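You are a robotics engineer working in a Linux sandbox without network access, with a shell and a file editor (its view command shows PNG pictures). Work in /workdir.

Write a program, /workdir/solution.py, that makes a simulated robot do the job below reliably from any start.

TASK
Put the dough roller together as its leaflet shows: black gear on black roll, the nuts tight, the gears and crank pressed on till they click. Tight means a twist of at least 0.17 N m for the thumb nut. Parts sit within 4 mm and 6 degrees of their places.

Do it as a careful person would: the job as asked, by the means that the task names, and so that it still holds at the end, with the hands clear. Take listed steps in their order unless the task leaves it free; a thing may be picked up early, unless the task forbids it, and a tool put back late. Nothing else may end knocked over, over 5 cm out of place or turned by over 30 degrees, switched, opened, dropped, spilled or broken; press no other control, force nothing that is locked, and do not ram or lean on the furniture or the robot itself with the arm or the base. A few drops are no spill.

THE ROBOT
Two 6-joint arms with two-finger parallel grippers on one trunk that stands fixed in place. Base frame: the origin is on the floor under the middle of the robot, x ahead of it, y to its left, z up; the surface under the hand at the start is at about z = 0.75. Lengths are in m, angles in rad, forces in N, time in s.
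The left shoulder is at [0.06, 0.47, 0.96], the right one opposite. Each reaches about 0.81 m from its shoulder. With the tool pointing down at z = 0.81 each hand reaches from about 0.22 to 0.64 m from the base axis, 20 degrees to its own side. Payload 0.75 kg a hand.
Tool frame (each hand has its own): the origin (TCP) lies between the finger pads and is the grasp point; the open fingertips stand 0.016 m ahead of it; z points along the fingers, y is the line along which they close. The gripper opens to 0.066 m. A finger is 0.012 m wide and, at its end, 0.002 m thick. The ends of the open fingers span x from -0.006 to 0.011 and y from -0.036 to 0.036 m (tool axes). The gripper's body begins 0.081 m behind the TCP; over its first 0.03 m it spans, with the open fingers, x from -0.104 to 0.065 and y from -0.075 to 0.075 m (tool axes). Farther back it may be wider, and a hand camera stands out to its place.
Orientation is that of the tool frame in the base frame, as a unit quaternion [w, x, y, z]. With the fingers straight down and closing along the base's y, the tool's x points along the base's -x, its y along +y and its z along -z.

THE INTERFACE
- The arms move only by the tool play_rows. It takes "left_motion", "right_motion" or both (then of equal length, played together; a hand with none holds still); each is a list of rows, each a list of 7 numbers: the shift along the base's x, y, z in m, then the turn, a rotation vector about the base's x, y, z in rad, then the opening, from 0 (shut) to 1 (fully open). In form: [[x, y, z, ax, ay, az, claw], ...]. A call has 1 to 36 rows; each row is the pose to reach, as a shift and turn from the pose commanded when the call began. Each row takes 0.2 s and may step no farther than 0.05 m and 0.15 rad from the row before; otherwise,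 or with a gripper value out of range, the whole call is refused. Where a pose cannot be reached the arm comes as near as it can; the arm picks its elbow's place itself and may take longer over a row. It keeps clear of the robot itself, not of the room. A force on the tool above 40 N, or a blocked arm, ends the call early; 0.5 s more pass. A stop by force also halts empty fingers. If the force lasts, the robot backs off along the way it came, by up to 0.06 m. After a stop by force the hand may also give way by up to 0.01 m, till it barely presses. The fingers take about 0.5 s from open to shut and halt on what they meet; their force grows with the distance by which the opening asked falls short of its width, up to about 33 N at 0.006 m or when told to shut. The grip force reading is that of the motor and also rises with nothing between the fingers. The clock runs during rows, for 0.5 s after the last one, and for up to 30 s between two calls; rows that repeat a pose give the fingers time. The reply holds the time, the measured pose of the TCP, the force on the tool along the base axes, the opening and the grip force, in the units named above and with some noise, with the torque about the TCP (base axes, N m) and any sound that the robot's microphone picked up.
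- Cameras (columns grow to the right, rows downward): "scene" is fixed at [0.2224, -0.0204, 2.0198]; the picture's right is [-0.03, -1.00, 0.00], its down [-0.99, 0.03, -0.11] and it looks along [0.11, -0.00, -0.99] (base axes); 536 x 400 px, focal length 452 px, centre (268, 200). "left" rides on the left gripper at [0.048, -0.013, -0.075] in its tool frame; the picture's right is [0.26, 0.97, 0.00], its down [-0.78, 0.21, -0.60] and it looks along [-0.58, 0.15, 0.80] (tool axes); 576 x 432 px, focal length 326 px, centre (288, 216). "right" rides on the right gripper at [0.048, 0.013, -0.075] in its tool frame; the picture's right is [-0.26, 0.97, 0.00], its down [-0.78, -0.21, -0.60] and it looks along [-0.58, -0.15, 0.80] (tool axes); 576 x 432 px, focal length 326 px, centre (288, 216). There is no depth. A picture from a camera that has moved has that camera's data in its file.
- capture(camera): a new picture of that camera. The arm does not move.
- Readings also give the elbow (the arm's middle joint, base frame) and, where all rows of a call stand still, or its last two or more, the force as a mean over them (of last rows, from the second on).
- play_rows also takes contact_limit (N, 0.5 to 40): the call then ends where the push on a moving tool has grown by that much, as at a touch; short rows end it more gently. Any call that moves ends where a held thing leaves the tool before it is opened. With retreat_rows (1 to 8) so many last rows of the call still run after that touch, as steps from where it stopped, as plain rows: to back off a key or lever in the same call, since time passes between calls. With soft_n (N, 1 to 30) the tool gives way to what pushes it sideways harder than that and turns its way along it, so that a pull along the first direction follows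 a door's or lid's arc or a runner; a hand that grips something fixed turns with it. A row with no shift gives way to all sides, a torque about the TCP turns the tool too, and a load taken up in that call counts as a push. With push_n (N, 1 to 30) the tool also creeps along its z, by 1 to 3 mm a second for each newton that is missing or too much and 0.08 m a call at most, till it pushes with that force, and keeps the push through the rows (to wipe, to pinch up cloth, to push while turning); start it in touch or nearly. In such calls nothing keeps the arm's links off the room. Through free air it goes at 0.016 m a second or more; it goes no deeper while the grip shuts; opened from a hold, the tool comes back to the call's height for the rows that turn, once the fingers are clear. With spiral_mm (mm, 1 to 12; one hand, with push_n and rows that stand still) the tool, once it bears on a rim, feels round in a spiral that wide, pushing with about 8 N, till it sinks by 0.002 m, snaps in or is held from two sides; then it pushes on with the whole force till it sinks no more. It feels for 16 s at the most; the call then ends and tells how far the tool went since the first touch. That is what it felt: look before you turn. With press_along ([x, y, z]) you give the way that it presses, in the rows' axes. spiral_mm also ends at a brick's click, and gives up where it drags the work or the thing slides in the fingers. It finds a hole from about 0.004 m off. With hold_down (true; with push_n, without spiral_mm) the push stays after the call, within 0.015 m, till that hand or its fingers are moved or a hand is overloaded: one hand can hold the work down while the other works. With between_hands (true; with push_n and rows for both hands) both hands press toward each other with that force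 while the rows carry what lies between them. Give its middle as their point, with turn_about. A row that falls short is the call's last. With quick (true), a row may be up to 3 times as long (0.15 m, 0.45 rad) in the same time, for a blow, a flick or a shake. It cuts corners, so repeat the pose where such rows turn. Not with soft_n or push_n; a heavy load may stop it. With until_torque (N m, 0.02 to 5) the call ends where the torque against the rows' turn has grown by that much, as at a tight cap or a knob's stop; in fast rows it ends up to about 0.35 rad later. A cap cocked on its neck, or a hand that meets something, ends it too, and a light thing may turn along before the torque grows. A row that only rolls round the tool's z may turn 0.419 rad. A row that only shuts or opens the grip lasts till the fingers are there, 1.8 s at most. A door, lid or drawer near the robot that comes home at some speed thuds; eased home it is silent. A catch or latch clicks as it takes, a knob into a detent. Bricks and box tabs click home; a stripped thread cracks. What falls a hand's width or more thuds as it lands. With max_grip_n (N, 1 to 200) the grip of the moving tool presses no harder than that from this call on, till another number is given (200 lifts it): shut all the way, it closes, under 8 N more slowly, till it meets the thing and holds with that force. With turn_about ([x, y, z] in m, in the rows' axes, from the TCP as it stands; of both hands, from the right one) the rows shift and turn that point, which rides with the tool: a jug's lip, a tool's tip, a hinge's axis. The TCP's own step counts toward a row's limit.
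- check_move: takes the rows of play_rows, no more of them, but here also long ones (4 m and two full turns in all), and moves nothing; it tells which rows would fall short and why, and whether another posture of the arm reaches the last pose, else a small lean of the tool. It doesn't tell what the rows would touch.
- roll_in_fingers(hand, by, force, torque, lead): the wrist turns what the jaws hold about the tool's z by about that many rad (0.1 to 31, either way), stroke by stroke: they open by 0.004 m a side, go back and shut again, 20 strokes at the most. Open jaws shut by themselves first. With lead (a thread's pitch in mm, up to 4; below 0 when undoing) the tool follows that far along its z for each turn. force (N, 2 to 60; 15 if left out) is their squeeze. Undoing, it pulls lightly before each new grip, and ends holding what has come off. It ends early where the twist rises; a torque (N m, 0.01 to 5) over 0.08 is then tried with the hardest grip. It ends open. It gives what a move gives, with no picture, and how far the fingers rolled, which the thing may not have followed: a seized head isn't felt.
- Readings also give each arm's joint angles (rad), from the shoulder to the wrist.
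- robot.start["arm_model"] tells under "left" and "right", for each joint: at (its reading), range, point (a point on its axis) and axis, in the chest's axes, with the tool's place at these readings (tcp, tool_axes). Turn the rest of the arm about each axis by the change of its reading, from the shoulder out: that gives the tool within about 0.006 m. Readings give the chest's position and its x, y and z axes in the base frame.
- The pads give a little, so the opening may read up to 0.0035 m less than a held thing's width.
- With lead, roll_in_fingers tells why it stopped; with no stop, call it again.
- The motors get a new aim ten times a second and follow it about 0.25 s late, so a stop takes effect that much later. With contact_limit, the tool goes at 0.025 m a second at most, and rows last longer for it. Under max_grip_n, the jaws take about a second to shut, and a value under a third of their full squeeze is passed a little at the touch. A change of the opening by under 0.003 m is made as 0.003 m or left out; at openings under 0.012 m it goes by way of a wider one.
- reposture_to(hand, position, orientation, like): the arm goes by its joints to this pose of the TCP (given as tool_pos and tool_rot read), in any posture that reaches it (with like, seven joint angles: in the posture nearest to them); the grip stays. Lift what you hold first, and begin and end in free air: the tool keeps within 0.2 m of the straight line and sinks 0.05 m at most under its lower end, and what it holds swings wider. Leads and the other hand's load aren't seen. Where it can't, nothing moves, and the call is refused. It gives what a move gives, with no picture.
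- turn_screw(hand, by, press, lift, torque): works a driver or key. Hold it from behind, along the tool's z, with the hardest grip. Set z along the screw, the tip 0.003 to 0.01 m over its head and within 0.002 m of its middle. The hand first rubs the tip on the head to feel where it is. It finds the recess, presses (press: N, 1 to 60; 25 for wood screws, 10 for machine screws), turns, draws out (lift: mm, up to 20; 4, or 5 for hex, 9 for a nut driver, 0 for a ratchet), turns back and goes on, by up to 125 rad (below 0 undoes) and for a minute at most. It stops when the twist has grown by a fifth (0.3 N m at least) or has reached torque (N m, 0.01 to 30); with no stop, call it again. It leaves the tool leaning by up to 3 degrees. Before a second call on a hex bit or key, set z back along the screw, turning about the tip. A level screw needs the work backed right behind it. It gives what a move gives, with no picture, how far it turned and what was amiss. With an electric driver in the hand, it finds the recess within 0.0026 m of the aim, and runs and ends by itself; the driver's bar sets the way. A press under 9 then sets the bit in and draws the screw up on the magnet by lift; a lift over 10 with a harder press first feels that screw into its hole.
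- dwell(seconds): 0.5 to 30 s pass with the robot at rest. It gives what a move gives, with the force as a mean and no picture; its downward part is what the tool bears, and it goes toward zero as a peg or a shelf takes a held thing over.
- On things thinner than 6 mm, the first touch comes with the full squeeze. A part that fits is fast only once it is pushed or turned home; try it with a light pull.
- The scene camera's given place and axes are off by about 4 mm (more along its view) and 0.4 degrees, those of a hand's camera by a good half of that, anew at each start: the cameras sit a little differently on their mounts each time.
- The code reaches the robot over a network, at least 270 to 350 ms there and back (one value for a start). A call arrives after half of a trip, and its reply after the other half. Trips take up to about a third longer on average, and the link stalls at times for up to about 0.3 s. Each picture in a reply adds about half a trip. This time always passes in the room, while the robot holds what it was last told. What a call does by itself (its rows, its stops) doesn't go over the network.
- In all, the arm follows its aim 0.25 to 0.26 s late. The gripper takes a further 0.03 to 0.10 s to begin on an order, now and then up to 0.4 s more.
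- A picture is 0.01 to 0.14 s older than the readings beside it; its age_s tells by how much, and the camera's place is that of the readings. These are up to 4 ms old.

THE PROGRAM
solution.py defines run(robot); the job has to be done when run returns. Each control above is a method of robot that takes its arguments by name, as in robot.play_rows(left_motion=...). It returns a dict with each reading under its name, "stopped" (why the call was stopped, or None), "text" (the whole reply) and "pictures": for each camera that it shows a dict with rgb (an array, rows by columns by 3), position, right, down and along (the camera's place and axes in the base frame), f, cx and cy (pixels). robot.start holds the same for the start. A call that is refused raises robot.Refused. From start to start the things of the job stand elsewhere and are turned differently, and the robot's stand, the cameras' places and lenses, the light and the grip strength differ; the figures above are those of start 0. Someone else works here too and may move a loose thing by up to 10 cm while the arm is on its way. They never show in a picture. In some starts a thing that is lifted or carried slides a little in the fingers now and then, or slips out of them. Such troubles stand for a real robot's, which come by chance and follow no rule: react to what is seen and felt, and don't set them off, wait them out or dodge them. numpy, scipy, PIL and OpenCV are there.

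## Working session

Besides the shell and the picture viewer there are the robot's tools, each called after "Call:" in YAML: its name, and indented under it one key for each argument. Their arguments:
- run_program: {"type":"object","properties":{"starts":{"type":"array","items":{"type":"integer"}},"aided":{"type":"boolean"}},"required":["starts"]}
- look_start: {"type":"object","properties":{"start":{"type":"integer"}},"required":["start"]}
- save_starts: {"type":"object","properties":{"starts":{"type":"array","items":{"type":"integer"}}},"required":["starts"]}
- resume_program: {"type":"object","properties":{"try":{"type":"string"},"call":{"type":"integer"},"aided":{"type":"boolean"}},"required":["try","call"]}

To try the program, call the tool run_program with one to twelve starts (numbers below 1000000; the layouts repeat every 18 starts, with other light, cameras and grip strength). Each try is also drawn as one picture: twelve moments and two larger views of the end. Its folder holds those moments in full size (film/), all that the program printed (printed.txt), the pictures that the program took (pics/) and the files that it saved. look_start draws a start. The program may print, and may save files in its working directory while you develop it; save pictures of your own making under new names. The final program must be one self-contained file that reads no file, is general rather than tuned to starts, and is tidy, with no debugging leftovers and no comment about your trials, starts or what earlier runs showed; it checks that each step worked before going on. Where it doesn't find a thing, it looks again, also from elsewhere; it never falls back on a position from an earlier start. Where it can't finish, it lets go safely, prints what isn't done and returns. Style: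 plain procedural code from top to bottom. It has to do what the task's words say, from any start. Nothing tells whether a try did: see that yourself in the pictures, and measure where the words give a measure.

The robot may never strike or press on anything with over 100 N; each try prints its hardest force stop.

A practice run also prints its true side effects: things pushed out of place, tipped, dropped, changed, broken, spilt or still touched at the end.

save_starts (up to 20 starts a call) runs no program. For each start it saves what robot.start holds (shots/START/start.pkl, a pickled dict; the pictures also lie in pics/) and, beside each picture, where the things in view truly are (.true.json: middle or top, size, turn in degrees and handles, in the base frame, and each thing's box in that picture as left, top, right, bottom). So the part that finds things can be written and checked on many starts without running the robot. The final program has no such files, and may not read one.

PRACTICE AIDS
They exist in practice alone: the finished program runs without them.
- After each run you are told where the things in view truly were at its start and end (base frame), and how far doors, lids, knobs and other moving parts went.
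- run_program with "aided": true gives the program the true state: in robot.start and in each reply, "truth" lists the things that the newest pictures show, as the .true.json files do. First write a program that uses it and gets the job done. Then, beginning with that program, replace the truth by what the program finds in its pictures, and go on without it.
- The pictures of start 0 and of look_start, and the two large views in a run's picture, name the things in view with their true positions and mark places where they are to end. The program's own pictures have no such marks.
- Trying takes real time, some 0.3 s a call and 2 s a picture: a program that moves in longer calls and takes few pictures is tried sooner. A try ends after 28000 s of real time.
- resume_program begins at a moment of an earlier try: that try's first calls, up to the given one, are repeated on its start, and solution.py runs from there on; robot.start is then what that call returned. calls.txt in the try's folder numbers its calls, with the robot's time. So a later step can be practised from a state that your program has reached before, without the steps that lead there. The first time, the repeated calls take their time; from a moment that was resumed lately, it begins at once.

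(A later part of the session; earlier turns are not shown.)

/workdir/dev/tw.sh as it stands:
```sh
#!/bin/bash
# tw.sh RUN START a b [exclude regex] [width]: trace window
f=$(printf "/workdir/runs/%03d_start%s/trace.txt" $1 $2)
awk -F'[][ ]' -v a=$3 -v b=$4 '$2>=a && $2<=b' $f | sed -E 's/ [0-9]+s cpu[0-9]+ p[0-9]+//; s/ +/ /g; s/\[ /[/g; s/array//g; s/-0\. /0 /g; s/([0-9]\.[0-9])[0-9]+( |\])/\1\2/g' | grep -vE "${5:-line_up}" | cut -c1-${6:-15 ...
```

Call:
run_program:
  starts: [21,23,26,29,33,34,20,25,27,30,31,36]
  aided: true

```text
start 21: the program ran to its end; ended at 3547 s after 1529 calls; force stops 1, the hardest at 41 N; side effects: none; picture: runs/026_start21/film.png
truly, at the start (base frame, m): roller frame middle [0.525, 0.04, 0.807], turned -90.0 degrees; flour catcher middle [0.627, -0.169, 0.767], turned -67.0 degrees; finger guard middle [0.526, 0.197, 0.762], turned -169.0 degrees; feed chute middle [0.386, 0.169, 0.781], turned -13.0 degrees; bearing block middle [0.369, -0.018, 0.763], turned 92.0 degrees; clamp bar middle [0.385, -0.156, 0.768], turned 78.0 degrees; bearing block middle [0.693, -0.333, 0.769], turned -24.0 degrees; clamp bar middle [0.442, -0.326, 0.768], turned -87.0 degrees; drive roll middle [0.368, 0.317, 0.779], turned 180.0 degrees; idler roll middle [0.43, 0.33, 0.779], turned 180.0 degrees; gear cover middle [0.589, -0.437, 0.814], turned 172.0 degrees; thumb nut middle [0.353, -0.08, 0.758], turned -33.0 degrees; thumb nut middle [0.545, -0.284, 0.766], turned 141.0 degrees; thumb nut middle [0.505, -0.115, 0.762], turned -11.0 degrees; thumb nut middle [0.679, -0.481, 0.762], turned 4.0 degrees; white roll gear middle [0.515, -0.382, 0.775], turned -177.0 degrees
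truly, at the end (base frame, m): roller frame middle [0.403, 0.005, 0.807], turned -91.0 degrees; flour catcher middle [0.406, 0.003, 0.771], turned -91.0 degrees; finger guard middle [0.37, 0.005, 0.838], turned -91.0 degrees; feed chute middle [0.453, 0.005, 0.853], turned -91.0 degrees; bearing block middle [0.404, 0.076, 0.829], turned -91.0 degrees; clamp bar middle [0.405, 0.076, 0.852], turned -91.0 degrees; bearing block middle [0.402, -0.064, 0.829], turned -91.0 degrees; clamp bar middle [0.403, -0.065, 0.852], turned -91.0 degrees; drive roll middle [0.387, -0.018, 0.834], turned -1.0 degrees; idler roll middle [0.419, -0.005, 0.834], turned -1.0 degrees; gear cover middle [0.402, -0.093, 0.818], turned -91.0 degrees; thumb nut middle [0.358, -0.064, 0.858], turned -100.0 degrees; thumb nut middle [0.446, -0.065, 0.858], turned -143.0 degrees; thumb nut middle [0.448, 0.075, 0.858], turned -143.0 degrees; thumb nut middle [0.36, 0.076, 0.858], turned 102.0 degrees; black roll gear middle [0.418, -0.091, 0.834], turned 179.0 degrees
not done [] 3546

start 23: the program ran to its end; ended at 6530 s after 2398 calls; force stops 0; side effects: ro nut on the floor; picture: runs/026_start23/film.png
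truly, at the start (base frame, m): roller frame middle [0.522, -0.029, 0.807], turned -84.0 degrees; flour catcher middle [0.722, -0.234, 0.764], turned -175.0 degrees; finger guard middle [0.602, 0.378, 0.756], turned -3.0 degrees; feed chute middle [0.67, 0.274, 0.769], turned -60.0 degrees; bearing block middle [0.36, 0.015, 0.763], turned -136.0 degrees; clamp bar middle [0.323, -0.565, 0.76], turned -6.0 degrees; bearing block middle [0.566, -0.516, 0.771], turned 176.0 degrees; clamp bar middle [0.452, -0.371, 0.768], turned -91.0 degrees; drive roll middle [0.368, 0.274, 0.779], turned -179.0 degrees; idler roll middle [0.43, 0.289, 0.779], turned -179.0 degrees; gear cover middle [0.491, -0.608, 0.806], turned 89.0 degrees; thumb nut middle [0.432, -0.326, 0.766], turned 14.0 degrees; thumb nut middle [0.356, -0.274, 0.762], turned -123.0 degrees; thumb nut middle [0.565, -0.448, 0.766], turned -154.0 degrees; thumb nut middle [0.417, -0.566, 0.758], turned 39.0 degrees; white roll gear middle [0.521, -0.432, 0.775], turned 179.0 degrees
truly, at the end (base frame, m): roller frame middle [0.409, -0.007, 0.807], turned -90.0 degrees; flour catcher middle [0.412, -0.007, 0.771], turned 90.0 degrees; finger guard middle [0.602, 0.378, 0.756], turned -3.0 degrees; feed chute middle [0.67, 0.274, 0.769], turned -60.0 degrees; bearing block middle [0.409, 0.063, 0.829], turned 90.0 degrees; clamp bar middle [0.41, 0.063, 0.852], turned 90.0 degrees; bearing block middle [0.41, -0.077, 0.829], turned 90.0 degrees; clamp bar middle [0.41, -0.077, 0.852], turned -90.0 degrees; drive roll middle [0.394, -0.033, 0.834], turned 0.0 degrees; idler roll middle [0.425, -0.019, 0.834], turned 0.0 degrees; gear cover middle [0.491, -0.608, 0.806], turned 89.0 degrees; thumb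 nut middle [0.454, -0.077, 0.858], turned -160.0 degrees; thumb nut middle [0.356, -0.274, 0.762], turned -123.0 degrees; thumb nut middle [0.366, -0.077, 0.858], turned -78.0 degrees; white roll gear middle [0.522, -0.432, 0.775], turned 179.0 degrees; black roll gear middle [0.521, -0.492, 0.775], turned 179.0 degrees
not done ['nut', 'nut', 'black gear', 'white gear', 'cover', 'crank', 'guard', 'chute'] 6529

start 26: the program ran to its end; ended at 2797 s after 1270 calls; force stops 0; side effects: none; picture: runs/026_start26/film.png
truly, at the start (base frame, m): roller frame middle [0.458, 0.047, 0.807], turned -90.0 degrees; flour catcher middle [0.608, -0.197, 0.767], turned 73.0 degrees; finger guard middle [0.494, 0.331, 0.788], turned -86.0 degrees; feed chute middle [0.581, 0.172, 0.769], turned 107.0 degrees; bearing block middle [0.679, -0.317, 0.763], turned 41.0 degrees; clamp bar middle [0.252, -0.258, 0.758], turned 172.0 degrees; bearing block middle [0.33, 0.008, 0.763], turned -171.0 degrees; clamp bar middle [0.375, -0.35, 0.768], turned -90.0 degrees; drive roll middle [0.321, 0.319, 0.779], turned -176.0 degrees; idler roll middle [0.382, 0.337, 0.779], turned -176.0 degrees; gear cover middle [0.717, -0.414, 0.806], turned -101.0 degrees; thumb nut middle [0.591, -0.533, 0.758], turned -52.0 degrees; thumb nut middle [0.392, -0.292, 0.766], turned 111.0 degrees; thumb nut middle [0.446, -0.222, 0.766], turned -157.0 degrees; thumb nut middle [0.302, -0.538, 0.758], turned -98.0 degrees; white roll gear middle [0.445, -0.41, 0.775], turned 180.0 degrees
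truly, at the end (base frame, m): roller frame middle [0.399, 0.01, 0.807], turned -91.0 degrees; flour catcher middle [0.401, 0.008, 0.771], turned 90.0 degrees; finger guard middle [0.365, 0.01, 0.838], turned -91.0 degrees; feed chute middle [0.448, 0.009, 0.853], turned -91.0 degrees; bearing block middle [0.399, 0.08, 0.829], turned 90.0 degrees; clamp bar middle [0.4, 0.081, 0.852], turned -91.0 degrees; bearing block middle [0.398, -0.059, 0.829], turned -91.0 degrees; clamp bar middle [0.399, -0.059, 0.852], turned -91.0 degrees; drive roll middle [0.382, -0.013, 0.834], turned 0.0 degrees; idler roll middle [0.414, 0.001, 0.834], turned 0.0 degrees; gear cover middle [0.397, -0.088, 0.818], turned -91.0 degrees; thumb nut middle [0.355, 0.081, 0.858], turned -109.0 degrees; thumb nut middle [0.354, -0.059, 0.858], turned -22.0 degrees; thumb nut middle [0.442, -0.06, 0.858], turned -31.0 degrees; thumb nut middle [0.443, 0.08, 0.858], turned 12.0 degrees; white roll gear middle [0.381, -0.085, 0.834], turned 0.0 degrees
not done [] 2796

start 29: the program ran to its end; ended at 3529 s after 1655 calls; force stops 0; side effects: none; picture: runs/026_start29/film.png
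truly, at the start (base frame, m): roller frame middle [0.447, 0.042, 0.807], turned -89.0 degrees; flour catcher middle [0.577, -0.542, 0.763], turned -96.0 degrees; finger guard middle [0.651, 0.074, 0.752], turned -62.0 degrees; feed chute middle [0.612, 0.388, 0.775], turned -171.0 degrees; bearing block middle [0.295, 0.095, 0.763], turned 104.0 degrees; clamp bar middle [0.617, -0.194, 0.768], turned -110.0 degrees; bearing block middle [0.311, -0.103, 0.763], turned 81.0 degrees; clamp bar middle [0.375, -0.35, 0.768], turned -90.0 degrees; drive roll middle [0.303, 0.334, 0.779], turned 178.0 degrees; idler roll middle [0.366, 0.346, 0.779], turned 178.0 degrees; gear cover middle [0.738, -0.296, 0.806], turned 7.0 degrees; thumb nut middle [0.496, -0.193, 0.766], turned -74.0 degrees; thumb nut middle [0.46, -0.53, 0.758], turned 62.0 degrees; thumb nut middle [0.572, -0.26, 0.766], turned 81.0 degrees; thumb nut middle [0.401, -0.296, 0.766], turned 28.0 degrees; white roll gear middle [0.445, -0.41, 0.775], turned 180.0 degrees
truly, at the end (base frame, m): roller frame middle [0.398, 0.01, 0.807], turned -92.0 degrees; flour catcher middle [0.399, 0.008, 0.771], turned -91.0 degrees; finger guard middle [0.364, 0.011, 0.837], turned -92.0 degrees; feed chute middle [0.447, 0.009, 0.853], turned -92.0 degrees; bearing block middle [0.399, 0.08, 0.829], turned 89.0 degrees; clamp bar middle [0.399, 0.08, 0.852], turned -92.0 degrees; bearing block middle [0.396, -0.059, 0.829], turned 88.0 degrees; clamp bar middle [0.396, -0.059, 0.852], turned -91.0 degrees; drive roll middle [0.381, -0.013, 0.834], turned -1.0 degrees; idler roll middle [0.413, -0.001, 0.834], turned -1.0 degrees; gear cover middle [0.395, -0.088, 0.818], turned -92.0 degrees; thumb nut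 middle [0.352, -0.058, 0.858], turned 173.0 degrees; thumb nut middle [0.444, 0.079, 0.858], turned -90.0 degrees; thumb nut middle [0.356, 0.082, 0.858], turned 107.0 degrees; thumb nut middle [0.44, -0.061, 0.858], turned -49.0 degrees; white roll gear middle [0.38, -0.085, 0.834], turned 179.0 degrees
not done [] 3529

start 33: the program ran to its end; ended at 2941 s after 1358 calls; force stops 0; side effects: none; picture: runs/026_start33/film.png
truly, at the start (base frame, m): roller frame middle [0.46, -0.084, 0.807], turned -89.0 degrees; flour catcher middle [0.582, -0.305, 0.767], turned 79.0 degrees; finger guard middle [0.507, 0.229, 0.788], turned -88.0 degrees; feed chute middle [0.668, 0.228, 0.769], turned -6.0 degrees; bearing block middle [0.641, -0.084, 0.763], turned 56.0 degrees; clamp bar middle [0.311, -0.641, 0.764], turned -149.0 degrees; bearing block middle [0.462, -0.66, 0.763], turned 164.0 degrees; clamp bar middle [0.372, -0.441, 0.768], turned -90.0 degrees; drive roll middle [0.334, 0.224, 0.779], turned -178.0 degrees; idler roll middle [0.396, 0.24, 0.779], turned -178.0 degrees; gear cover middle [0.565, -0.674, 0.806], turned 49.0 degrees; thumb nut middle [0.443, -0.279, 0.766], turned 177.0 degrees; thumb nut middle [0.347, -0.363, 0.766], turned -57.0 degrees; thumb nut middle [0.694, -0.407, 0.758], turned -94.0 degrees; thumb nut middle [0.446, -0.373, 0.766], turned -143.0 degrees; white roll gear middle [0.442, -0.501, 0.775], turned -180.0 degrees
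truly, at the end (base frame, m): roller frame middle [0.376, -0.094, 0.807], turned -90.0 degrees; flour catcher middle [0.377, -0.096, 0.771], turned -89.0 degrees; finger guard middle [0.342, -0.095, 0.838], turned -90.0 degrees; feed chute middle [0.425, -0.093, 0.853], turned -90.0 degrees; bearing block middle [0.376, -0.163, 0.829], turned -90.0 degrees; clamp bar middle [0.376, -0.023, 0.852], turned 90.0 degrees; bearing block middle [0.375, -0.024, 0.829], turned -89.0 degrees; clamp bar middle [0.377, -0.163, 0.852], turned -90.0 degrees; drive roll middle [0.36, -0.118, 0.834], turned 1.0 degrees; idler roll middle [0.391, -0.104, 0.834], turned 1.0 degrees; gear cover middle [0.377, -0.192, 0.818], turned -90.0 degrees; thumb nut middle [0.419, -0.024, 0.858], turned 178.0 degrees; thumb nut middle [0.332, -0.164, 0.858], turned 157.0 degrees; thumb nut middle [0.42, -0.164, 0.858], turned -1.0 degrees; thumb nut middle [0.331, -0.024, 0.858], turned -130.0 degrees; white roll gear middle [0.36, -0.19, 0.834], turned -179.0 degrees
not done [] 2941

start 34: the program ran to its end; ended at 3257 s after 1502 calls; force stops 1, the hardest at 40 N; side effects: none; picture: runs/026_start34/film.png
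truly, at the start (base frame, m): roller frame middle [0.475, 0.04, 0.807], turned -90.0 degrees; flour catcher middle [0.629, -0.086, 0.759], turned -168.0 degrees; finger guard middle [0.322, 0.106, 0.752], turned 157.0 degrees; feed chute middle [0.584, 0.41, 0.776], turned 65.0 degrees; bearing block middle [0.336, -0.106, 0.763], turned 122.0 degrees; clamp bar middle [0.375, -0.3, 0.768], turned -90.0 degrees; bearing block middle [0.455, -0.172, 0.771], turned 26.0 degrees; clamp bar middle [0.375, -0.35, 0.768], turned -90.0 degrees; drive roll middle [0.303, 0.316, 0.779], turned -180.0 degrees; idler roll middle [0.365, 0.33, 0.779], turned -180.0 degrees; gear cover middle [0.396, -0.556, 0.806], turned 125.0 degrees; thumb nut middle [0.302, -0.444, 0.766], turned 20.0 degrees; thumb nut middle [0.293, -0.261, 0.766], turned -29.0 degrees; thumb nut middle [0.287, -0.333, 0.766], turned 142.0 degrees; thumb nut middle [0.51, -0.58, 0.758], turned 48.0 degrees; white roll gear middle [0.445, -0.41, 0.775], turned -180.0 degrees
truly, at the end (base frame, m): roller frame middle [0.403, 0.009, 0.807], turned -91.0 degrees; flour catcher middle [0.403, 0.006, 0.771], turned 89.0 degrees; finger guard middle [0.37, 0.008, 0.837], turned -91.0 degrees; feed chute middle [0.452, 0.008, 0.853], turned -91.0 degrees; bearing block middle [0.402, -0.061, 0.829], turned -91.0 degrees; clamp bar middle [0.405, 0.079, 0.852], turned -91.0 degrees; bearing block middle [0.404, 0.079, 0.829], turned -91.0 degrees; clamp bar middle [0.402, -0.062, 0.852], turned 89.0 degrees; drive roll middle [0.387, -0.015, 0.834], turned -1.0 degrees; idler roll middle [0.419, -0.002, 0.834], turned -1.0 degrees; gear cover middle [0.401, -0.09, 0.818], turned -91.0 degrees; thumb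 nut middle [0.36, 0.079, 0.858], turned 170.0 degrees; thumb nut middle [0.358, -0.061, 0.858], turned 10.0 degrees; thumb nut middle [0.446, -0.062, 0.858], turned 170.0 degrees; thumb nut middle [0.448, 0.078, 0.858], turned 129.0 degrees; white roll gear middle [0.386, -0.087, 0.834], turned -1.0 degrees
not done [] 3257

start 20: the program ran to its end; ended at 3063 s after 1479 calls; force stops 1, the hardest at 40 N; side effects: none; picture: runs/026_start20/film.png
truly, at the start (base frame, m): roller frame middle [0.462, 0.05, 0.807], turned -88.0 degrees; flour catcher middle [0.623, -0.127, 0.764], turned -14.0 degrees; finger guard middle [0.671, 0.253, 0.752], turned -99.0 degrees; feed chute middle [0.563, 0.331, 0.803], turned -87.0 degrees; bearing block middle [0.303, -0.22, 0.771], turned -153.0 degrees; clamp bar middle [0.399, -0.25, 0.768], turned -73.0 degrees; bearing block middle [0.304, -0.066, 0.763], turned -55.0 degrees; clamp bar middle [0.373, -0.356, 0.768], turned -90.0 degrees; drive roll middle [0.315, 0.316, 0.779], turned -176.0 degrees; idler roll middle [0.376, 0.334, 0.779], turned -176.0 degrees; gear cover middle [0.293, -0.457, 0.814], turned 155.0 degrees; thumb nut middle [0.466, -0.372, 0.766], turned 117.0 degrees; thumb nut middle [0.403, -0.546, 0.758], turned -1.0 degrees; thumb nut middle [0.663, -0.441, 0.758], turned -162.0 degrees; thumb nut middle [0.407, -0.133, 0.758], turned -23.0 degrees; white roll gear middle [0.444, -0.415, 0.775], turned -180.0 degrees
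truly, at the end (base frame, m): roller frame middle [0.4, 0.01, 0.807], turned -92.0 degrees; flour catcher middle [0.402, 0.01, 0.771], turned -91.0 degrees; finger guard middle [0.366, 0.01, 0.838], turned -92.0 degrees; feed chute middle [0.449, 0.008, 0.853], turned -92.0 degrees; bearing block middle [0.402, 0.08, 0.829], turned 89.0 degrees; clamp bar middle [0.403, 0.081, 0.852], turned 88.0 degrees; bearing block middle [0.398, -0.059, 0.829], turned -92.0 degrees; clamp bar middle [0.399, -0.059, 0.852], turned -92.0 degrees; drive roll middle [0.383, -0.013, 0.834], turned -1.0 degrees; idler roll middle [0.415, 0.0, 0.834], turned -2.0 degrees; gear cover middle [0.397, -0.088, 0.818], turned -92.0 degrees; thumb nut middle [0.358, 0.081, 0.858], turned 58.0 degrees; thumb nut middle [0.442, -0.061, 0.858], turned -19.0 degrees; thumb nut middle [0.446, 0.079, 0.858], turned 148.0 degrees; thumb nut middle [0.354, -0.059, 0.858], turned 79.0 degrees; hand crank middle [0.382, -0.131, 0.808], turned -1.0 degrees
not done [] 3063

start 25: the program ran to its end; ended at 2723 s after 1298 calls; force stops 0; side effects: none; picture: runs/026_start25/film.png
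truly, at the start (base frame, m): roller frame middle [0.464, 0.044, 0.807], turned -96.0 degrees; flour catcher middle [0.57, -0.196, 0.767], turned -178.0 degrees; finger guard middle [0.705, 0.325, 0.752], turned -100.0 degrees; feed chute middle [0.633, 0.162, 0.765], turned 124.0 degrees; bearing block middle [0.29, -0.178, 0.771], turned -128.0 degrees; clamp bar middle [0.425, -0.53, 0.764], turned -120.0 degrees; bearing block middle [0.724, -0.286, 0.763], turned 4.0 degrees; clamp bar middle [0.375, -0.35, 0.768], turned -90.0 degrees; drive roll middle [0.315, 0.334, 0.779], turned -178.0 degrees; idler roll middle [0.376, 0.35, 0.779], turned -178.0 degrees; gear cover middle [0.44, -0.181, 0.814], turned -10.0 degrees; thumb nut middle [0.431, -0.286, 0.766], turned 91.0 degrees; thumb nut middle [0.564, -0.446, 0.766], turned -22.0 degrees; thumb nut middle [0.534, -0.599, 0.758], turned 148.0 degrees; thumb nut middle [0.368, -0.282, 0.766], turned -73.0 degrees; white roll gear middle [0.445, -0.41, 0.775], turned -180.0 degrees
truly, at the end (base frame, m): roller frame middle [0.402, 0.008, 0.807], turned -93.0 degrees; flour catcher middle [0.404, 0.007, 0.771], turned 87.0 degrees; finger guard middle [0.369, 0.011, 0.837], turned -93.0 degrees; feed chute middle [0.451, 0.005, 0.853], turned -93.0 degrees; bearing block middle [0.399, -0.061, 0.829], turned 87.0 degrees; clamp bar middle [0.406, 0.078, 0.852], turned 87.0 degrees; bearing block middle [0.406, 0.078, 0.829], turned -93.0 degrees; clamp bar middle [0.397, -0.062, 0.852], turned -93.0 degrees; drive roll middle [0.385, -0.015, 0.834], turned -3.0 degrees; idler roll middle [0.417, -0.002, 0.834], turned -3.0 degrees; gear cover middle [0.397, -0.09, 0.818], turned -93.0 degrees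; thumb nut middle [0.362, 0.081, 0.858], turned 6.0 degrees; thumb nut middle [0.442, -0.064, 0.858], turned 20.0 degrees; thumb nut middle [0.45, 0.076, 0.858], turned -102.0 degrees; thumb nut middle [0.354, -0.059, 0.858], turned -161.0 degrees; white roll gear middle [0.381, -0.086, 0.834], turned -3.0 degrees
not done [] 2723

start 27: the program ran to its end; ended at 3298 s after 1482 calls; force stops 0; side effects: none; picture: runs/026_start27/film.png
truly, at the start (base frame, m): roller frame middle [0.504, -0.018, 0.807], turned -95.0 degrees; flour catcher middle [0.681, -0.084, 0.759], turned 106.0 degrees; finger guard middle [0.671, 0.073, 0.752], turned 37.0 degrees; feed chute middle [0.691, 0.279, 0.769], turned -121.0 degrees; bearing block middle [0.366, -0.484, 0.771], turned -37.0 degrees; clamp bar middle [0.371, -0.324, 0.768], turned -4.0 degrees; bearing block middle [0.36, -0.144, 0.763], turned 147.0 degrees; clamp bar middle [0.425, -0.4, 0.768], turned -90.0 degrees; drive roll middle [0.387, 0.31, 0.779], turned 172.0 degrees; idler roll middle [0.45, 0.316, 0.779], turned 172.0 degrees; gear cover middle [0.571, -0.525, 0.814], turned -163.0 degrees; thumb nut middle [0.475, -0.294, 0.766], turned -80.0 degrees; thumb nut middle [0.757, -0.427, 0.758], turned 11.0 degrees; thumb nut middle [0.419, -0.334, 0.766], turned 20.0 degrees; thumb nut middle [0.674, -0.378, 0.761], turned -29.0 degrees; white roll gear middle [0.495, -0.46, 0.775], turned 180.0 degrees
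truly, at the end (base frame, m): roller frame middle [0.402, 0.0, 0.807], turned -89.0 degrees; flour catcher middle [0.404, -0.002, 0.771], turned 91.0 degrees; finger guard middle [0.653, 0.098, 0.752], turned -40.0 degrees; feed chute middle [0.45, 0.001, 0.853], turned -89.0 degrees; bearing block middle [0.401, 0.07, 0.829], turned 91.0 degrees; clamp bar middle [0.401, 0.069, 0.852], turned -89.0 degrees; bearing block middle [0.403, -0.07, 0.829], turned -89.0 degrees; clamp bar middle [0.403, -0.07, 0.852], turned 91.0 degrees; drive roll middle [0.386, -0.024, 0.834], turned 1.0 degrees; idler roll middle [0.418, -0.011, 0.834], turned 1.0 degrees; gear cover middle [0.404, -0.098, 0.818], turned -89.0 degrees; thumb nut middle [0.359, -0.071, 0.858], turned -53.0 degrees; thumb nut middle [0.357, 0.069, 0.858], turned -77.0 degrees; thumb nut middle [0.447, -0.07, 0.858], turned 96.0 degrees; thumb nut middle [0.445, 0.07, 0.858], turned -66.0 degrees; white roll gear middle [0.388, -0.096, 0.834], turned 1.0 degrees
not done ['guard'] 3298

start 30: the program ran to its end; ended at 3238 s after 1431 calls; force stops 0; side effects: none; picture: runs/026_start30/film.png
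truly, at the start (base frame, m): roller frame middle [0.548, 0.035, 0.807], turned -85.0 degrees; flour catcher middle [0.631, -0.186, 0.767], turned -58.0 degrees; finger guard middle [0.73, 0.306, 0.752], turned 88.0 degrees; feed chute middle [0.706, 0.173, 0.769], turned 60.0 degrees; bearing block middle [0.4, -0.057, 0.763], turned 22.0 degrees; clamp bar middle [0.41, -0.244, 0.768], turned -166.0 degrees; bearing block middle [0.442, -0.522, 0.767], turned -153.0 degrees; clamp bar middle [0.483, -0.345, 0.768], turned -90.0 degrees; drive roll middle [0.411, 0.321, 0.779], turned 178.0 degrees; idler roll middle [0.473, 0.333, 0.779], turned 178.0 degrees; gear cover middle [0.801, -0.404, 0.806], turned 131.0 degrees; thumb nut middle [0.604, -0.577, 0.758], turned -108.0 degrees; thumb nut middle [0.443, -0.435, 0.766], turned -88.0 degrees; thumb nut middle [0.621, -0.494, 0.766], turned -18.0 degrees; thumb nut middle [0.682, -0.392, 0.766], turned -180.0 degrees; white roll gear middle [0.554, -0.405, 0.775], turned 180.0 degrees
truly, at the end (base frame, m): roller frame middle [0.419, 0.003, 0.807], turned -89.0 degrees; flour catcher middle [0.421, 0.002, 0.771], turned -89.0 degrees; finger guard middle [0.556, 0.096, 0.752], turned -90.0 degrees; feed chute middle [0.468, 0.004, 0.853], turned -89.0 degrees; bearing block middle [0.417, 0.073, 0.829], turned 92.0 degrees; clamp bar middle [0.418, 0.072, 0.852], turned 91.0 degrees; bearing block middle [0.421, -0.066, 0.829], turned -89.0 degrees; clamp bar middle [0.422, -0.066, 0.852], turned 91.0 degrees; drive roll middle [0.404, -0.021, 0.834], turned 2.0 degrees; idler roll middle [0.435, -0.006, 0.834], turned 2.0 degrees; gear cover middle [0.422, -0.095, 0.818], turned -89.0 degrees;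 thumb nut middle [0.462, 0.074, 0.858], turned 4.0 degrees; thumb nut middle [0.377, -0.068, 0.858], turned -73.0 degrees; thumb nut middle [0.465, -0.066, 0.858], turned 112.0 degrees; thumb nut middle [0.374, 0.072, 0.859], turned 95.0 degrees; white roll gear middle [0.406, -0.093, 0.834], turned 2.0 degrees
not done ['guard'] 3237

start 31: the program ran to its end; ended at 3733 s after 1739 calls; force stops 0; side effects: none; picture: runs/026_start31/film.png
truly, at the start (base frame, m): roller frame middle [0.557, 0.042, 0.807], turned -86.0 degrees; flour catcher middle [0.534, -0.192, 0.767], turned -38.0 degrees; finger guard middle [0.514, 0.41, 0.772], turned 88.0 degrees; feed chute middle [0.747, 0.424, 0.769], turned -40.0 degrees; bearing block middle [0.41, -0.09, 0.763], turned -46.0 degrees; clamp bar middle [0.734, -0.198, 0.766], turned 138.0 degrees; bearing block middle [0.746, -0.338, 0.766], turned 49.0 degrees; clamp bar middle [0.475, -0.35, 0.768], turned -90.0 degrees; drive roll middle [0.408, 0.338, 0.779], turned -179.0 degrees; idler roll middle [0.469, 0.353, 0.779], turned -179.0 degrees; gear cover middle [0.689, -0.452, 0.814], turned 104.0 degrees; thumb nut middle [0.476, -0.58, 0.758], turned 62.0 degrees; thumb nut middle [0.483, -0.529, 0.758], turned 164.0 degrees; thumb nut middle [0.412, -0.565, 0.758], turned 56.0 degrees; thumb nut middle [0.672, -0.543, 0.758], turned 90.0 degrees; white roll gear middle [0.545, -0.41, 0.775], turned 180.0 degrees
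truly, at the end (base frame, m): roller frame middle [0.417, 0.006, 0.807], turned -89.0 degrees; flour catcher middle [0.418, 0.005, 0.771], turned 91.0 degrees; finger guard middle [0.384, 0.005, 0.838], turned -89.0 degrees; feed chute middle [0.467, 0.007, 0.853], turned -89.0 degrees; bearing block middle [0.418, -0.064, 0.829], turned -89.0 degrees; clamp bar middle [0.416, 0.075, 0.852], turned 91.0 degrees; bearing block middle [0.416, 0.076, 0.829], turned 91.0 degrees; clamp bar middle [0.419, -0.063, 0.852], turned 91.0 degrees; drive roll middle [0.401, -0.018, 0.834], turned -179.0 degrees; idler roll middle [0.433, -0.004, 0.834], turned -179.0 degrees; gear cover middle [0.418, -0.093, 0.818], turned -89.0 degrees; thumb nut middle [0.461, 0.076, 0.858], turned -173.0 degrees; thumb nut middle [0.374, -0.065, 0.858], turned 54.0 degrees; thumb nut middle [0.373, 0.075, 0.858], turned -156.0 degrees; thumb nut middle [0.462, -0.064, 0.858], turned -96.0 degrees; white roll gear middle [0.402, -0.09, 0.834], turned -179.0 degrees
not done [] 3733

start 36: the program ran to its end; ended at 4266 s after 1939 calls; force stops 0; side effects: none; picture: runs/026_start36/film.png
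truly, at the start (base frame, m): roller frame middle [0.452, 0.04, 0.807], turned -89.0 degrees; flour catcher middle [0.514, -0.195, 0.767], turned 61.0 degrees; finger guard middle [0.631, 0.026, 0.752], turned 146.0 degrees; feed chute middle [0.594, 0.238, 0.778], turned 112.0 degrees; bearing block middle [0.306, 0.051, 0.763], turned 67.0 degrees; clamp bar middle [0.325, -0.482, 0.768], turned 82.0 degrees; bearing block middle [0.375, -0.245, 0.771], turned -90.0 degrees; clamp bar middle [0.375, -0.35, 0.768], turned -90.0 degrees; drive roll middle [0.327, 0.353, 0.779], turned 175.0 degrees; idler roll middle [0.39, 0.361, 0.779], turned 175.0 degrees; gear cover middle [0.592, -0.579, 0.766], turned -127.0 degrees; thumb nut middle [0.664, -0.347, 0.758], turned -6.0 degrees; thumb nut middle [0.303, -0.224, 0.766], turned -46.0 degrees; thumb nut middle [0.307, -0.123, 0.758], turned 148.0 degrees; thumb nut middle [0.587, -0.4, 0.766], turned 174.0 degrees; white roll gear middle [0.445, -0.41, 0.775], turned -180.0 degrees
truly, at the end (base frame, m): roller frame middle [0.405, 0.016, 0.807], turned -92.0 degrees; flour catcher middle [0.407, 0.014, 0.771], turned -92.0 degrees; finger guard middle [0.372, 0.018, 0.837], turned -92.0 degrees; feed chute middle [0.455, 0.014, 0.853], turned -92.0 degrees; bearing block middle [0.408, 0.086, 0.829], turned -92.0 degrees; clamp bar middle [0.409, 0.086, 0.852], turned -92.0 degrees; bearing block middle [0.403, -0.054, 0.829], turned 88.0 degrees; clamp bar middle [0.403, -0.054, 0.852], turned 88.0 degrees; drive roll middle [0.39, -0.007, 0.834], turned 178.0 degrees; idler roll middle [0.421, 0.005, 0.834], turned -2.0 degrees; gear cover middle [0.402, -0.083, 0.818], turned -92.0 degrees; thumb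 nut middle [0.452, 0.084, 0.858], turned -63.0 degrees; thumb nut middle [0.359, -0.053, 0.858], turned -116.0 degrees; thumb nut middle [0.447, -0.056, 0.858], turned 83.0 degrees; thumb nut middle [0.364, 0.087, 0.858], turned 105.0 degrees; white roll gear middle [0.387, -0.079, 0.834], turned 178.0 degrees
not done [] 4265
```

```bash
cd /workdir && for s in 27 30; do echo "== $s"; grep -E "PLAN guard|PUSH|inspect guard|search guard|SETBACK|GIVEN|grip|strokes|STEP guard|entry guard" runs/026_start$s/trace.txt | awk '/PLAN guard|PUSH guard/{p=1} p' | sed -E 's/^\[([0-9]+)[^]]*\]/\1/' | cut -c1-185 | head -48; done
```

```text
== 27
1210 PLAN guard inf
1210 PUSH guard left [-43.93  20.35   0.    -0.    -0.   -36.97] [ 0.4  -0.66 -0.64] [-48.2  -10.18  31.75]
1221 inspect guard 0.8 at [654. 105. 751.] up [ 0.01 -0.9   0.43] err [ 3. -2. -1.] tilt 64
1221 PLAN guard inf
1221   strokes 184 [-49.3  18.3  54. ]
1221 PUSH guard left [  8.8    3.95   0.    -0.     0.   -13.14] [ 0.43 -0.26 -0.87] [-62.15  10.22  39.59]
1232 inspect guard 0.78 at [671. 105. 751.] up [ 0.01 -0.9   0.43] err [ 2. -3. -1.] tilt 64
1232 PLAN guard inf
1232 PUSH guard left [-13.47 -21.5    0.     0.    -0.    -0.66] [ 0.43 -0.38 -0.82] [13.55  4.45 64.92]
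1243 inspect guard 0.79 at [665.  86. 751.] up [ 0.01 -0.9   0.43] err [ 3. -3. -1.] tilt 64
1243 PLAN guard inf
1243 PUSH guard left [-10.24  12.46   0.     0.     0.   -12.72] [ 0.62 -0.29 -0.73] [-38.26  -8.87  17.89]
1253 inspect guard 0.8 at [666. 101. 752.] up [-0.   -0.9   0.44] err [ 2. -2. -0.] tilt 64
1253 PLAN guard inf
1253 PUSH guard left [ -6.9  -17.96   0.    -0.    -0.     6.67] [ 0.35 -0.49 -0.8 ] [-5.35 13.59 64.84]
1266 inspect guard 0.83 at [659.  82. 751.] up [ 0.01 -0.9   0.43] err [ 1. -3. -1.] tilt 64
1266 PLAN guard inf
1266 PUSH guard left [-14.11  12.85   0.     0.    -0.   -13.98] [ 0.61 -0.32 -0.72] [-33.76  -7.77  -2.92]
1280 inspect guard 0.82 at [660.  94. 751.] up [ 0.01 -0.9   0.43] err [ 1. -3. -1.] tilt 64
1280 PLAN guard inf
1280 PUSH guard left [-38.47 -38.81   0.    -0.    -0.    -5.03] [ 0.43 -0.46 -0.78] [17.67 12.04 64.32]
1292 inspect guard 0.84 at [635.  50. 751.] up [ 0.   -0.9   0.43] err [ 1. -2. -1.] tilt 64
1292 PLAN guard inf
1292   strokes 180 [-49.3  18.3  54. ]
1292 PUSH guard left [ -1.42  26.99   0.     0.    -0.   -16.7 ] [ 0.5  -0.63 -0.59] [-24.96 -10.24  25.7 ]
1303 inspect guard 0.8 at [647.  73. 751.] up [ 0.   -0.9   0.43] err [ 2. -3. -1.] tilt 64
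1303 PLAN guard inf
1303 PUSH guard left [ -4.91 -10.99   0.    -0.    -0.    12.  ] [ 0.45 -0.21 -0.87] [-20.81  21.58  71.61]
1313 inspect guard 0.82 at [639.  64. 751.] up [ 0.01 -0.9   0.43] err [ 3. -3. -1.] tilt 64
1313 PLAN guard inf
1313   strokes 179 [-49.3  18.3  54. ]
1313 PUSH guard left [10.68 29.09  0.   -0.   -0.    4.4 ] [ 0.68 -0.31 -0.66] [ 6.45 -7.8  43.22]
1320 GIVEN UP guard
1331   grip 1.8 of 2.7
1357   grip 2.2 of 2.5
== 30
1246 PLAN guard inf
1246 PUSH guard left [ 21.89  59.18   0.    -0.     0.   -19.27] [ 0.63 -0.18 -0.76] [-66.25  -1.01  46.84]
1256 inspect guard 0.79 at [753. 362. 752.] up [-0.   -0.9   0.43] err [-1. -0. -0.] tilt 64
1256 PLAN guard inf
1256 PUSH guard left [  2.14  24.43   0.     0.    -0.   -21.13] [ 0.55 -0.12 -0.82] [-60.64  -0.54  51.76]
1267 inspect guard 0.79 at [758. 375. 751.] up [-0.   -0.91  0.42] err [ 1. -1. -1.] tilt 64
1267 PLAN guard inf
1267 PUSH guard left [ 13.16  46.4    0.     0.     0.   -26.03] [ 0.64 -0.2  -0.74] [-60.57  -3.62  52.28]
1278 inspect guard 0.79 at [767. 405. 751.] up [ 0.   -0.91  0.42] err [ 0. -0. -1.] tilt 64
1278 PLAN guard inf
1278 PUSH guard left [-18.54   6.67   0.     0.     0.   -26.53] [ 0.62  0.01 -0.78] [-55.43  -9.33  22.52]
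1290 inspect guard 0.64 at [745. 411. 751.] up [-0.   -0.91  0.42] err [ 0. -0. -1.] tilt 64
1290 PLAN guard inf
1290 PUSH guard left [  0.32  31.36   0.    -0.     0.   -33.85] [ 0.36 -0.21 -0.91] [-63.5   -4.32  35.85]
1303 inspect guard 0.82 at [748. 471. 753.] up [ 0.   -0.9   0.43] err [-1. -1.  1.] tilt 64
1303 PLAN guard inf
1303   strokes 242 [-49.3  18.3  54. ]
1303 PUSH guard left [-15.27  25.44   0.     0.     0.   -46.28] [ 0.35 -0.14 -0.93] [-64.21   3.19  34.11]
1315 inspect guard 0.79 at [765. 499. 753.] up [ 0.02 -0.9   0.43] err [ 0. -0.  1.] tilt 64
1315 PLAN guard inf
1315 PUSH guard left [  1.24 -33.98   0.    -0.     0.   -13.07] [ 0.73 -0.12 -0.68] [36.1   6.1  64.15]
1327 inspect guard 0.76 at [777. 474. 752.] up [ 0.02 -0.9   0.43] err [-0. -1.  0.] tilt 64
1327 PLAN guard inf
1327   strokes 126 [-49.3  18.3  54. ]
1327 PUSH guard left [-58.38  14.5    0.     0.    -0.   -24.9 ] [ 0.51  0.06 -0.86] [-23.7   -8.94  29.07]
1338 inspect guard 0.77 at [737. 503. 753.] up [ 0.   -0.91  0.42] err [-1. -0.  1.] tilt 64
1338 PLAN guard 15.0 left [-49.3  18.3  54. ] [ 0.54  0.44 -0.72] [ 0.33 -0.62 -0.72] None
1347   grip 2.7 of 4.0
1362 inspect guard 0.81 at [560.  99. 752.] up [ 0.01 -0.9   0.44] err [-2. -1. -0.] tilt 64
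1362 PLAN guard 3.5 left [-20.   11.5  27.4] [ 0.08 -0.   -1.  ] [ 0.94  0.02 -0.34] [  0.  -46.1]
1373   grip 0.0 of 60.8
1376 SETBACK the fingers missed the guard
1376 GIVEN UP guard
1387   grip 2.3 of 2.5
```

```bash
cd /workdir && grep -E "PLAN|PUSH|inspect|search|SETBACK|GIVEN|grip|STEP|entry|heard|SLID|held" runs/026_start23/trace.txt | awk '/PLAN nut/{p=1} p' | sed -E 's/^\[([0-9]+)[^]]*\]/\1/' | cut -c1-170 | grep -v "  held" | head -60
```

```text
456 PLAN nut 0.1 right [ 0.  0. 11.] [-0. -0. -1.] [ 0.  0. -1.] [ 70.1 -44.1]
464   grip 23.7 of 24.0
481   entry nut 0 4.5 seen (-0.6 0.9 4.4) of 9.0
527 STEP nut done
531 inspect nut 0.56 at [ 428. -324.  767.] up [0.06 0.06 1.  ] err [-4.  2.  1.] tilt 0
533 inspect nut 0.56 at [ 428. -324.  767.] up [-0.06  0.    1.  ] err [-4.  2.  1.] tilt 0
533 PLAN nut 0.1 right [ 0.  0. 11.] [ 0. -0. -1.] [ 0.  0. -1.] [70.1 44.1]
540   grip 23.7 of 24.0
554   entry nut 0 7.3 seen (-0.7 -0.1 8.6) of 9.0
610 STEP nut done
614 inspect nut 0.67 at [ 413. -564.  758.] up [ 0.07 -0.02  1.  ] err [-4.  2. -0.] tilt 0
614 PLAN nut 2.8 right [ 0.  0. 11.] [-0.17 -0.47 -0.87] [ 0.5   0.01 -0.87] [-70.1 -44.1]
621   grip 22.9 of 24.0
643   entry nut 0 8.5 seen (-0.2 0.5 10.8) of 9.0
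662   entry nut 1 7.5 seen (0.3 -0.9 13.1) of 9.0
687   entry nut 2 2.1 seen (1.0 -1.5 6.8) of 9.0
690 play_rows None heard: thud, thud, thud
697 STEP nut NOT DONE
702 inspect nut 0.32 at [349.  30. 835.] up [0.98 0.2  0.08] err [-17. 107. -23.] tilt 0
704 inspect nut 0.24 at [352.  17. 827.] up [ 0.92 -0.14  0.36] err [-14.  94. -31.] tilt 0
713 search nut 0.11 at [ 591. -187.  766.] up [ 0.87 -0.33 -0.36] err [ 137. -110.  -92.] tilt 0
717 inspect nut 0.32 at [368.  47. 834.] up [ 0.87 -0.47  0.18] err [  2. 124. -24.] tilt 0
719 inspect nut 0.31 at [363.  51. 828.] up [0.99 0.14 0.08] err [ -3. 128. -30.] tilt 0
745 search nut 0.41 at [ 732. -689.  763.] up [ 0.89 -0.25  0.37] err [ 376. -415.    1.] tilt 42
749 inspect nut 0.23 at [ 726. -683.  771.] up [ 0.85 -0.23  0.47] err [ 370. -409.    9.] tilt 42
777 search nut 0.22 at [ 798. -680.  762.] up [ 0.85 -0.13  0.51] err [ 442. -406.    0.] tilt 42
781 inspect nut 0.2 at [ 732. -688.  761.] up [ 0.76 -0.25  0.6 ] err [ 376. -414.   -1.] tilt 42
809 search nut 0.47 at [ 859. -688.  764.] up [ 0.96 -0.07  0.27] err [ 503. -414.    2.] tilt 42
809 SETBACK the nut is not to be found
817 inspect nut 0.22 at [ 850. -685.  760.] up [0.79 0.2  0.58] err [ 494. -411.   -2.] tilt 42
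825 search nut 0.37 at [ 899. -686.  762.] up [ 0.96 -0.11  0.26] err [ 543. -412.   -0.] tilt 42
829 inspect nut 0.22 at [ 898. -684.  761.] up [ 0.83 -0.08  0.55] err [ 542. -410.   -1.] tilt 42
856 search nut 0.29 at [ 751. -684.  760.] up [0.92 0.09 0.37] err [ 395. -410.   -2.] tilt 42
864 inspect nut 0.21 at [ 883. -681.  762.] up [0.73 0.1  0.68] err [ 527. -407.   -0.] tilt 42
892 search nut 0.52 at [ 761. -689.  763.] up [ 0.9   0.28 -0.33] err [ 405. -415.    1.] tilt 42
897 inspect nut 0.22 at [ 755. -677.  764.] up [0.76 0.1  0.64] err [ 399. -403.    2.] tilt 42
925 search nut 0.48 at [ 837. -685.  758.] up [0.93 0.04 0.37] err [ 481. -411.   -4.] tilt 42
925 SETBACK the nut is not to be found
930 inspect nut 0.22 at [ 842. -689.  759.] up [ 0.78 -0.23 -0.58] err [ 486. -415.   -3.] tilt 42
939 search nut 0.36 at [ 853. -685.  764.] up [ 0.91  0.03 -0.41] err [ 497. -411.    2.] tilt 42
944 inspect nut 0.23 at [ 873. -688.  761.] up [ 0.86  0.11 -0.5 ] err [ 517. -414.   -1.] tilt 42
971 search nut 0.32 at [ 748. -688.  761.] up [ 0.83 -0.08 -0.56] err [ 392. -414.   -1.] tilt 42
976 inspect nut 0.16 at [ 746. -689.  759.] up [ 0.94 -0.09 -0.33] err [ 390. -415.   -3.] tilt 42
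1004 search nut 0.34 at [ 805. -683.  767.] up [ 0.83 -0.25  0.5 ] err [ 449. -409.    5.] tilt 42
1009 inspect nut 0.18 at [ 800. -691.  755.] up [ 0.88  0.01 -0.47] err [ 444. -417.   -7.] tilt 42
1038 search nut 0.32 at [ 477. -682.  762.] up [ 0.76 -0.14  0.64] err [ 121. -408.    0.] tilt 42
1038 SETBACK the nut is not to be found
1042 inspect nut 0.19 at [ 481. -692.  758.] up [ 0.88  0.02 -0.47] err [ 125. -418.   -4.] tilt 42
1050 search nut 0.4 at [ 290. -326.  766.] up [ 0.89  0.03 -0.46] err [-66. -52.   4.] tilt 42
1054 inspect nut 0.22 at [ 285. -327.  759.] up [ 1.    0.04 -0.04] err [-71. -53.  -3.] tilt 42
1083 search nut 0.32 at [ 571. -688.  759.] up [ 0.81  0.09 -0.58] err [ 215. -414.   -3.] tilt 42
1087 inspect nut 0.15 at [ 561. -695.  753.] up [ 0.94 -0.04 -0.33] err [ 205. -421.   -9.] tilt 42
1114 search nut 0.38 at [ 767. -680.  759.] up [0.81 0.02 0.58] err [ 411. -406.   -3.] tilt 42
1119 inspect nut 0.19 at [ 768. -687.  757.] up [0.55 0.11 0.83] err [ 412. -413.   -5.] tilt 42
1147 search nut 0.45 at [ 772. -691.  760.] up [ 0.93  0.03 -0.37] err [ 416. -417.   -2.] tilt 42
1147 SETBACK the nut is not to be found
1152 inspect nut 0.23 at [ 776. -685.  763.] up [ 0.89  0.06 -0.45] err [ 420. -411.    1.] tilt 42
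1160 search nut 0.34 at [ 842. -686.  761.] up [ 0.95 -0.1  -0.28] err [ 486. -412.   -1.] tilt 42
1164 inspect nut 0.26 at [ 833. -689.  759.] up [ 0.92  0.02 -0.39] err [ 477. -415.   -3.] tilt 42
1166 inspect nut 0.16 at [ 858. -686.  752.] up [0.92 0.04 0.4 ] err [ 502. -412.  -10.] tilt 42
```

```bash
cd /workdir && dev/tw.sh 26 23 614 698 "line_up" 200; python3 dev/sn.py 26 23 621-692,held,second 380
```

```text
[614] inspect nut 0.6 at [413. -564. 758.] up [0.0 -0.0 1. ] err [-4. 2. -0.] tilt 0
[614] PLAN nut 2.8 right [0. 0. 11.] [-0.1 -0.4 -0.8] [0.5 0.0 -0.8] [-70.1 -44.1]
[616] sight 0.7 114 [0.6 -0.2 0.0]
[618] sight 0.8 120 [0.3 -0.1 0.2]
[620] at grasp [1.1 -0.0 0.4] 
[621] grip 22.9 of 24.0
[623] held 0.4 0.4 [75] 11 [0.1 -0.1 -0.5 -0.0 0.0 0 ] [1.5 0.0 -2.9 0.0 0.1 0.0] 22.9
[625] held 0.4 0.4 [75] 11 [0.2 -0.2 -0.6 -0.0 0.0 -0.0] [1.4 -0.0 -2.7 -0.0 0.0 -0.0] 22.9
[625] frame 0.5 0.4 [107] [2.1 -0.4 2.5 -0.1 -0.1 0.1]
[635] held 0.4 0.4 [75] 11 [0.0 -0.2 -0.5 -0.0 0. -0.0] [-1.0 -0.1 -1.6 -0.2 -5.3 -0.1] 22.9
[635] frame 0.5 0.4 [95] [2.5 -0.6 3.0 -0.1 -0.2 -0.0]
[642] feel (-0.5 -0.0 11.8) (-0.4 0.2 9.6) (-0.6 0.3 8.5)
[643] held 0.3 0.3 [76] 11 [0.0 -0.2 -0.5 -0.0 0. -0.0] [-0.4 -0.4 0.5 -0.0 0.0 -0.0] 22.9
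[643] frame 0.5 0.5 [78] [2.0 -0.1 0.4 -0.0 -0.0 0.0]
[643] entry nut 0 8.5 seen (-0.2 0.5 10.8) of 9.0
[645] held 0.3 0.3 [75] 11 [-0.1 -0.2 -0.2 -0.0 0. -0.0] [0.7 -0.3 1.4 0.0 5.6 0.0] 22.9
[645] frame 0.5 0.5 [96] [2.3 -0.0 -0.4 0.0 -0.1 -0.0]
[652] held 0.4 0.4 [75] 1 [0. -0.1 -0.5 -0.0 0. -0.0] [-0.3 -0.1 0.4 -0.4 0.5 -0.2] 22.9
[652] frame 0.6 0.6 [500 213] [0.5 -0.9 0.3 -0.1 -0.2 0.0]
[652] frame 0.5 0.4 [98] [2.4 -0.7 2.6 -0.3 -0.1 0.1]
[652] second look 0.4 0.4 [52 99] [0.6 0.5 ] [0.4 -1.1 0.6 0.7 1.9 0 ] [0.6 -1.6 0.3 0.3 1.8 0. ] at [356. 63. 880.] up [-0.0 -0.0 1. ] err [-8. 0 -1.] tilt 1
[653] held 0.4 0.3 [75] 1 [0.0 -0.1 -0.5 -0.0 0. -0.0] [0.0 -0.1 -0.1 -0.3 0.6 -0.2] 22.9
[653] frame 0.5 0.4 [95] [2.3 -0.6 2.5 -0.3 -0.1 0.1]
[661] feel (-1.6 -0.9 15.5) (-0.4 0.4 10.8) (0.1 0.2 7.3) (-0.9 0.6 7.4)
[662] held 0.3 0.3 [74] 11 [-0.3 -0.2 -0.8 -0.0 0.0 -0.0] [-1.0 -0.3 0.0 -0.0 -0.1 -0.0] 22.3
[662] frame 0.5 0.5 [103] [2.9 1.5 -3.7 0.3 -0.1 -0.1]
[662] entry nut 1 7.5 seen (0.3 -0.9 13.1) of 9.0
[664] held 0.3 0.3 [74] 11 [-0.4 -0.2 -0.8 -0.0 0. -0.0] [-1.8 -0.2 -1.6 -0.5 -5.5 -0.3] 22.3
[664] frame 0.5 0.5 [112] [2.1 0.1 0.3 -0.0 -0.1 0.0]
[671] held 0.5 0.4 [75] 1 [-0.2 -0.1 -0.9 -0.0 0. -0.0] [-0.1 -0.0 -1.6 -0.3 -0.6 -0.2] 22.3
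[671] frame 0.6 0.6 [456 405] [-0.6 -1.4 -1.3 -0.0 0.0 -0.0]
[671] frame 0.5 0.5 [99] [2.3 0.1 0.4 -0.1 -0.0 -0.0]
[671] second look 0.5 0.6 [29 55] [0.5 0.6] [-0.3 1.0 -1.9 0.8 0.3 0. ] [5.1 -8.4 -10.2 0.9 0.2 0. ] at [357. 63. 875.] up [-0.0 -0.0 1. ] err [-8. 1. -1.] tilt 2
[672] held 0.4 0.4 [75] 1 [-0.2 -0.1 -0.9 -0.0 0 -0.0] [-0.1 -0.0 -1.6 -0.2 -0.7 -0.1] 22.3
[672] frame 0.5 0.4 [97] [2. -0.6 2.6 -0.2 -0.1 0.1]
[676] held 0.4 0.4 [75] 1 [-0.2 -0.1 -0.9 -0.0 0. -0.0] [0.1 -0.0 -1.6 -0.2 0.0 -0.1] 22.3
[676] frame 0.5 0.5 [140] [2.4 -0.0 2.5 -0.2 -0.1 0.1 ]
[686] feel (0.9 0.2 15.0) (-0.3 0.1 15.0) R(2.2 0.4 11.2) (-0.9 0.5 8.9) (0.3 -0.6 2.2)
[687] held 0.4 0.4 [75] 1 [-0.3 -0.1 -0.8 -0.0 0.0 -0.0] [0.0 -0.0 -1.3 -0.1 0.2 -0.1] 22.3
[687] frame 0.4 0.5 [97] [3.1 1.3 -2.5 0.3 -0.3 -0.3]
[687] entry nut 2 2.1 seen (1.0 -1.5 6.8) of 9.0
[690] play_rows None heard: thud, thud, thud
[693] frame 0.6 0.6 [222 124] [2.2 0.5 0.4 -0.0 -0.1 -0.0]
[693] seat 0.1 0.1 [82 151] [2.0 2.4 -0.1 0.0 0.0 0. ] truth (([139.6, 0.3, -0.5]), 0, None)
[697] frame 0.6 0.6 [229 143 500 300] [2.7 -0.4 0.9 -0.1 -0.0 -0.0]
[697] seat 0.1 0.1 [82 146 139 127] [-0.2 -0.5 -0.2 -0.0 -0.0 0 ] truth (([139.6, 0.3, -0.5]), 0, None)
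[697] STEP nut NOT DONE
17
```

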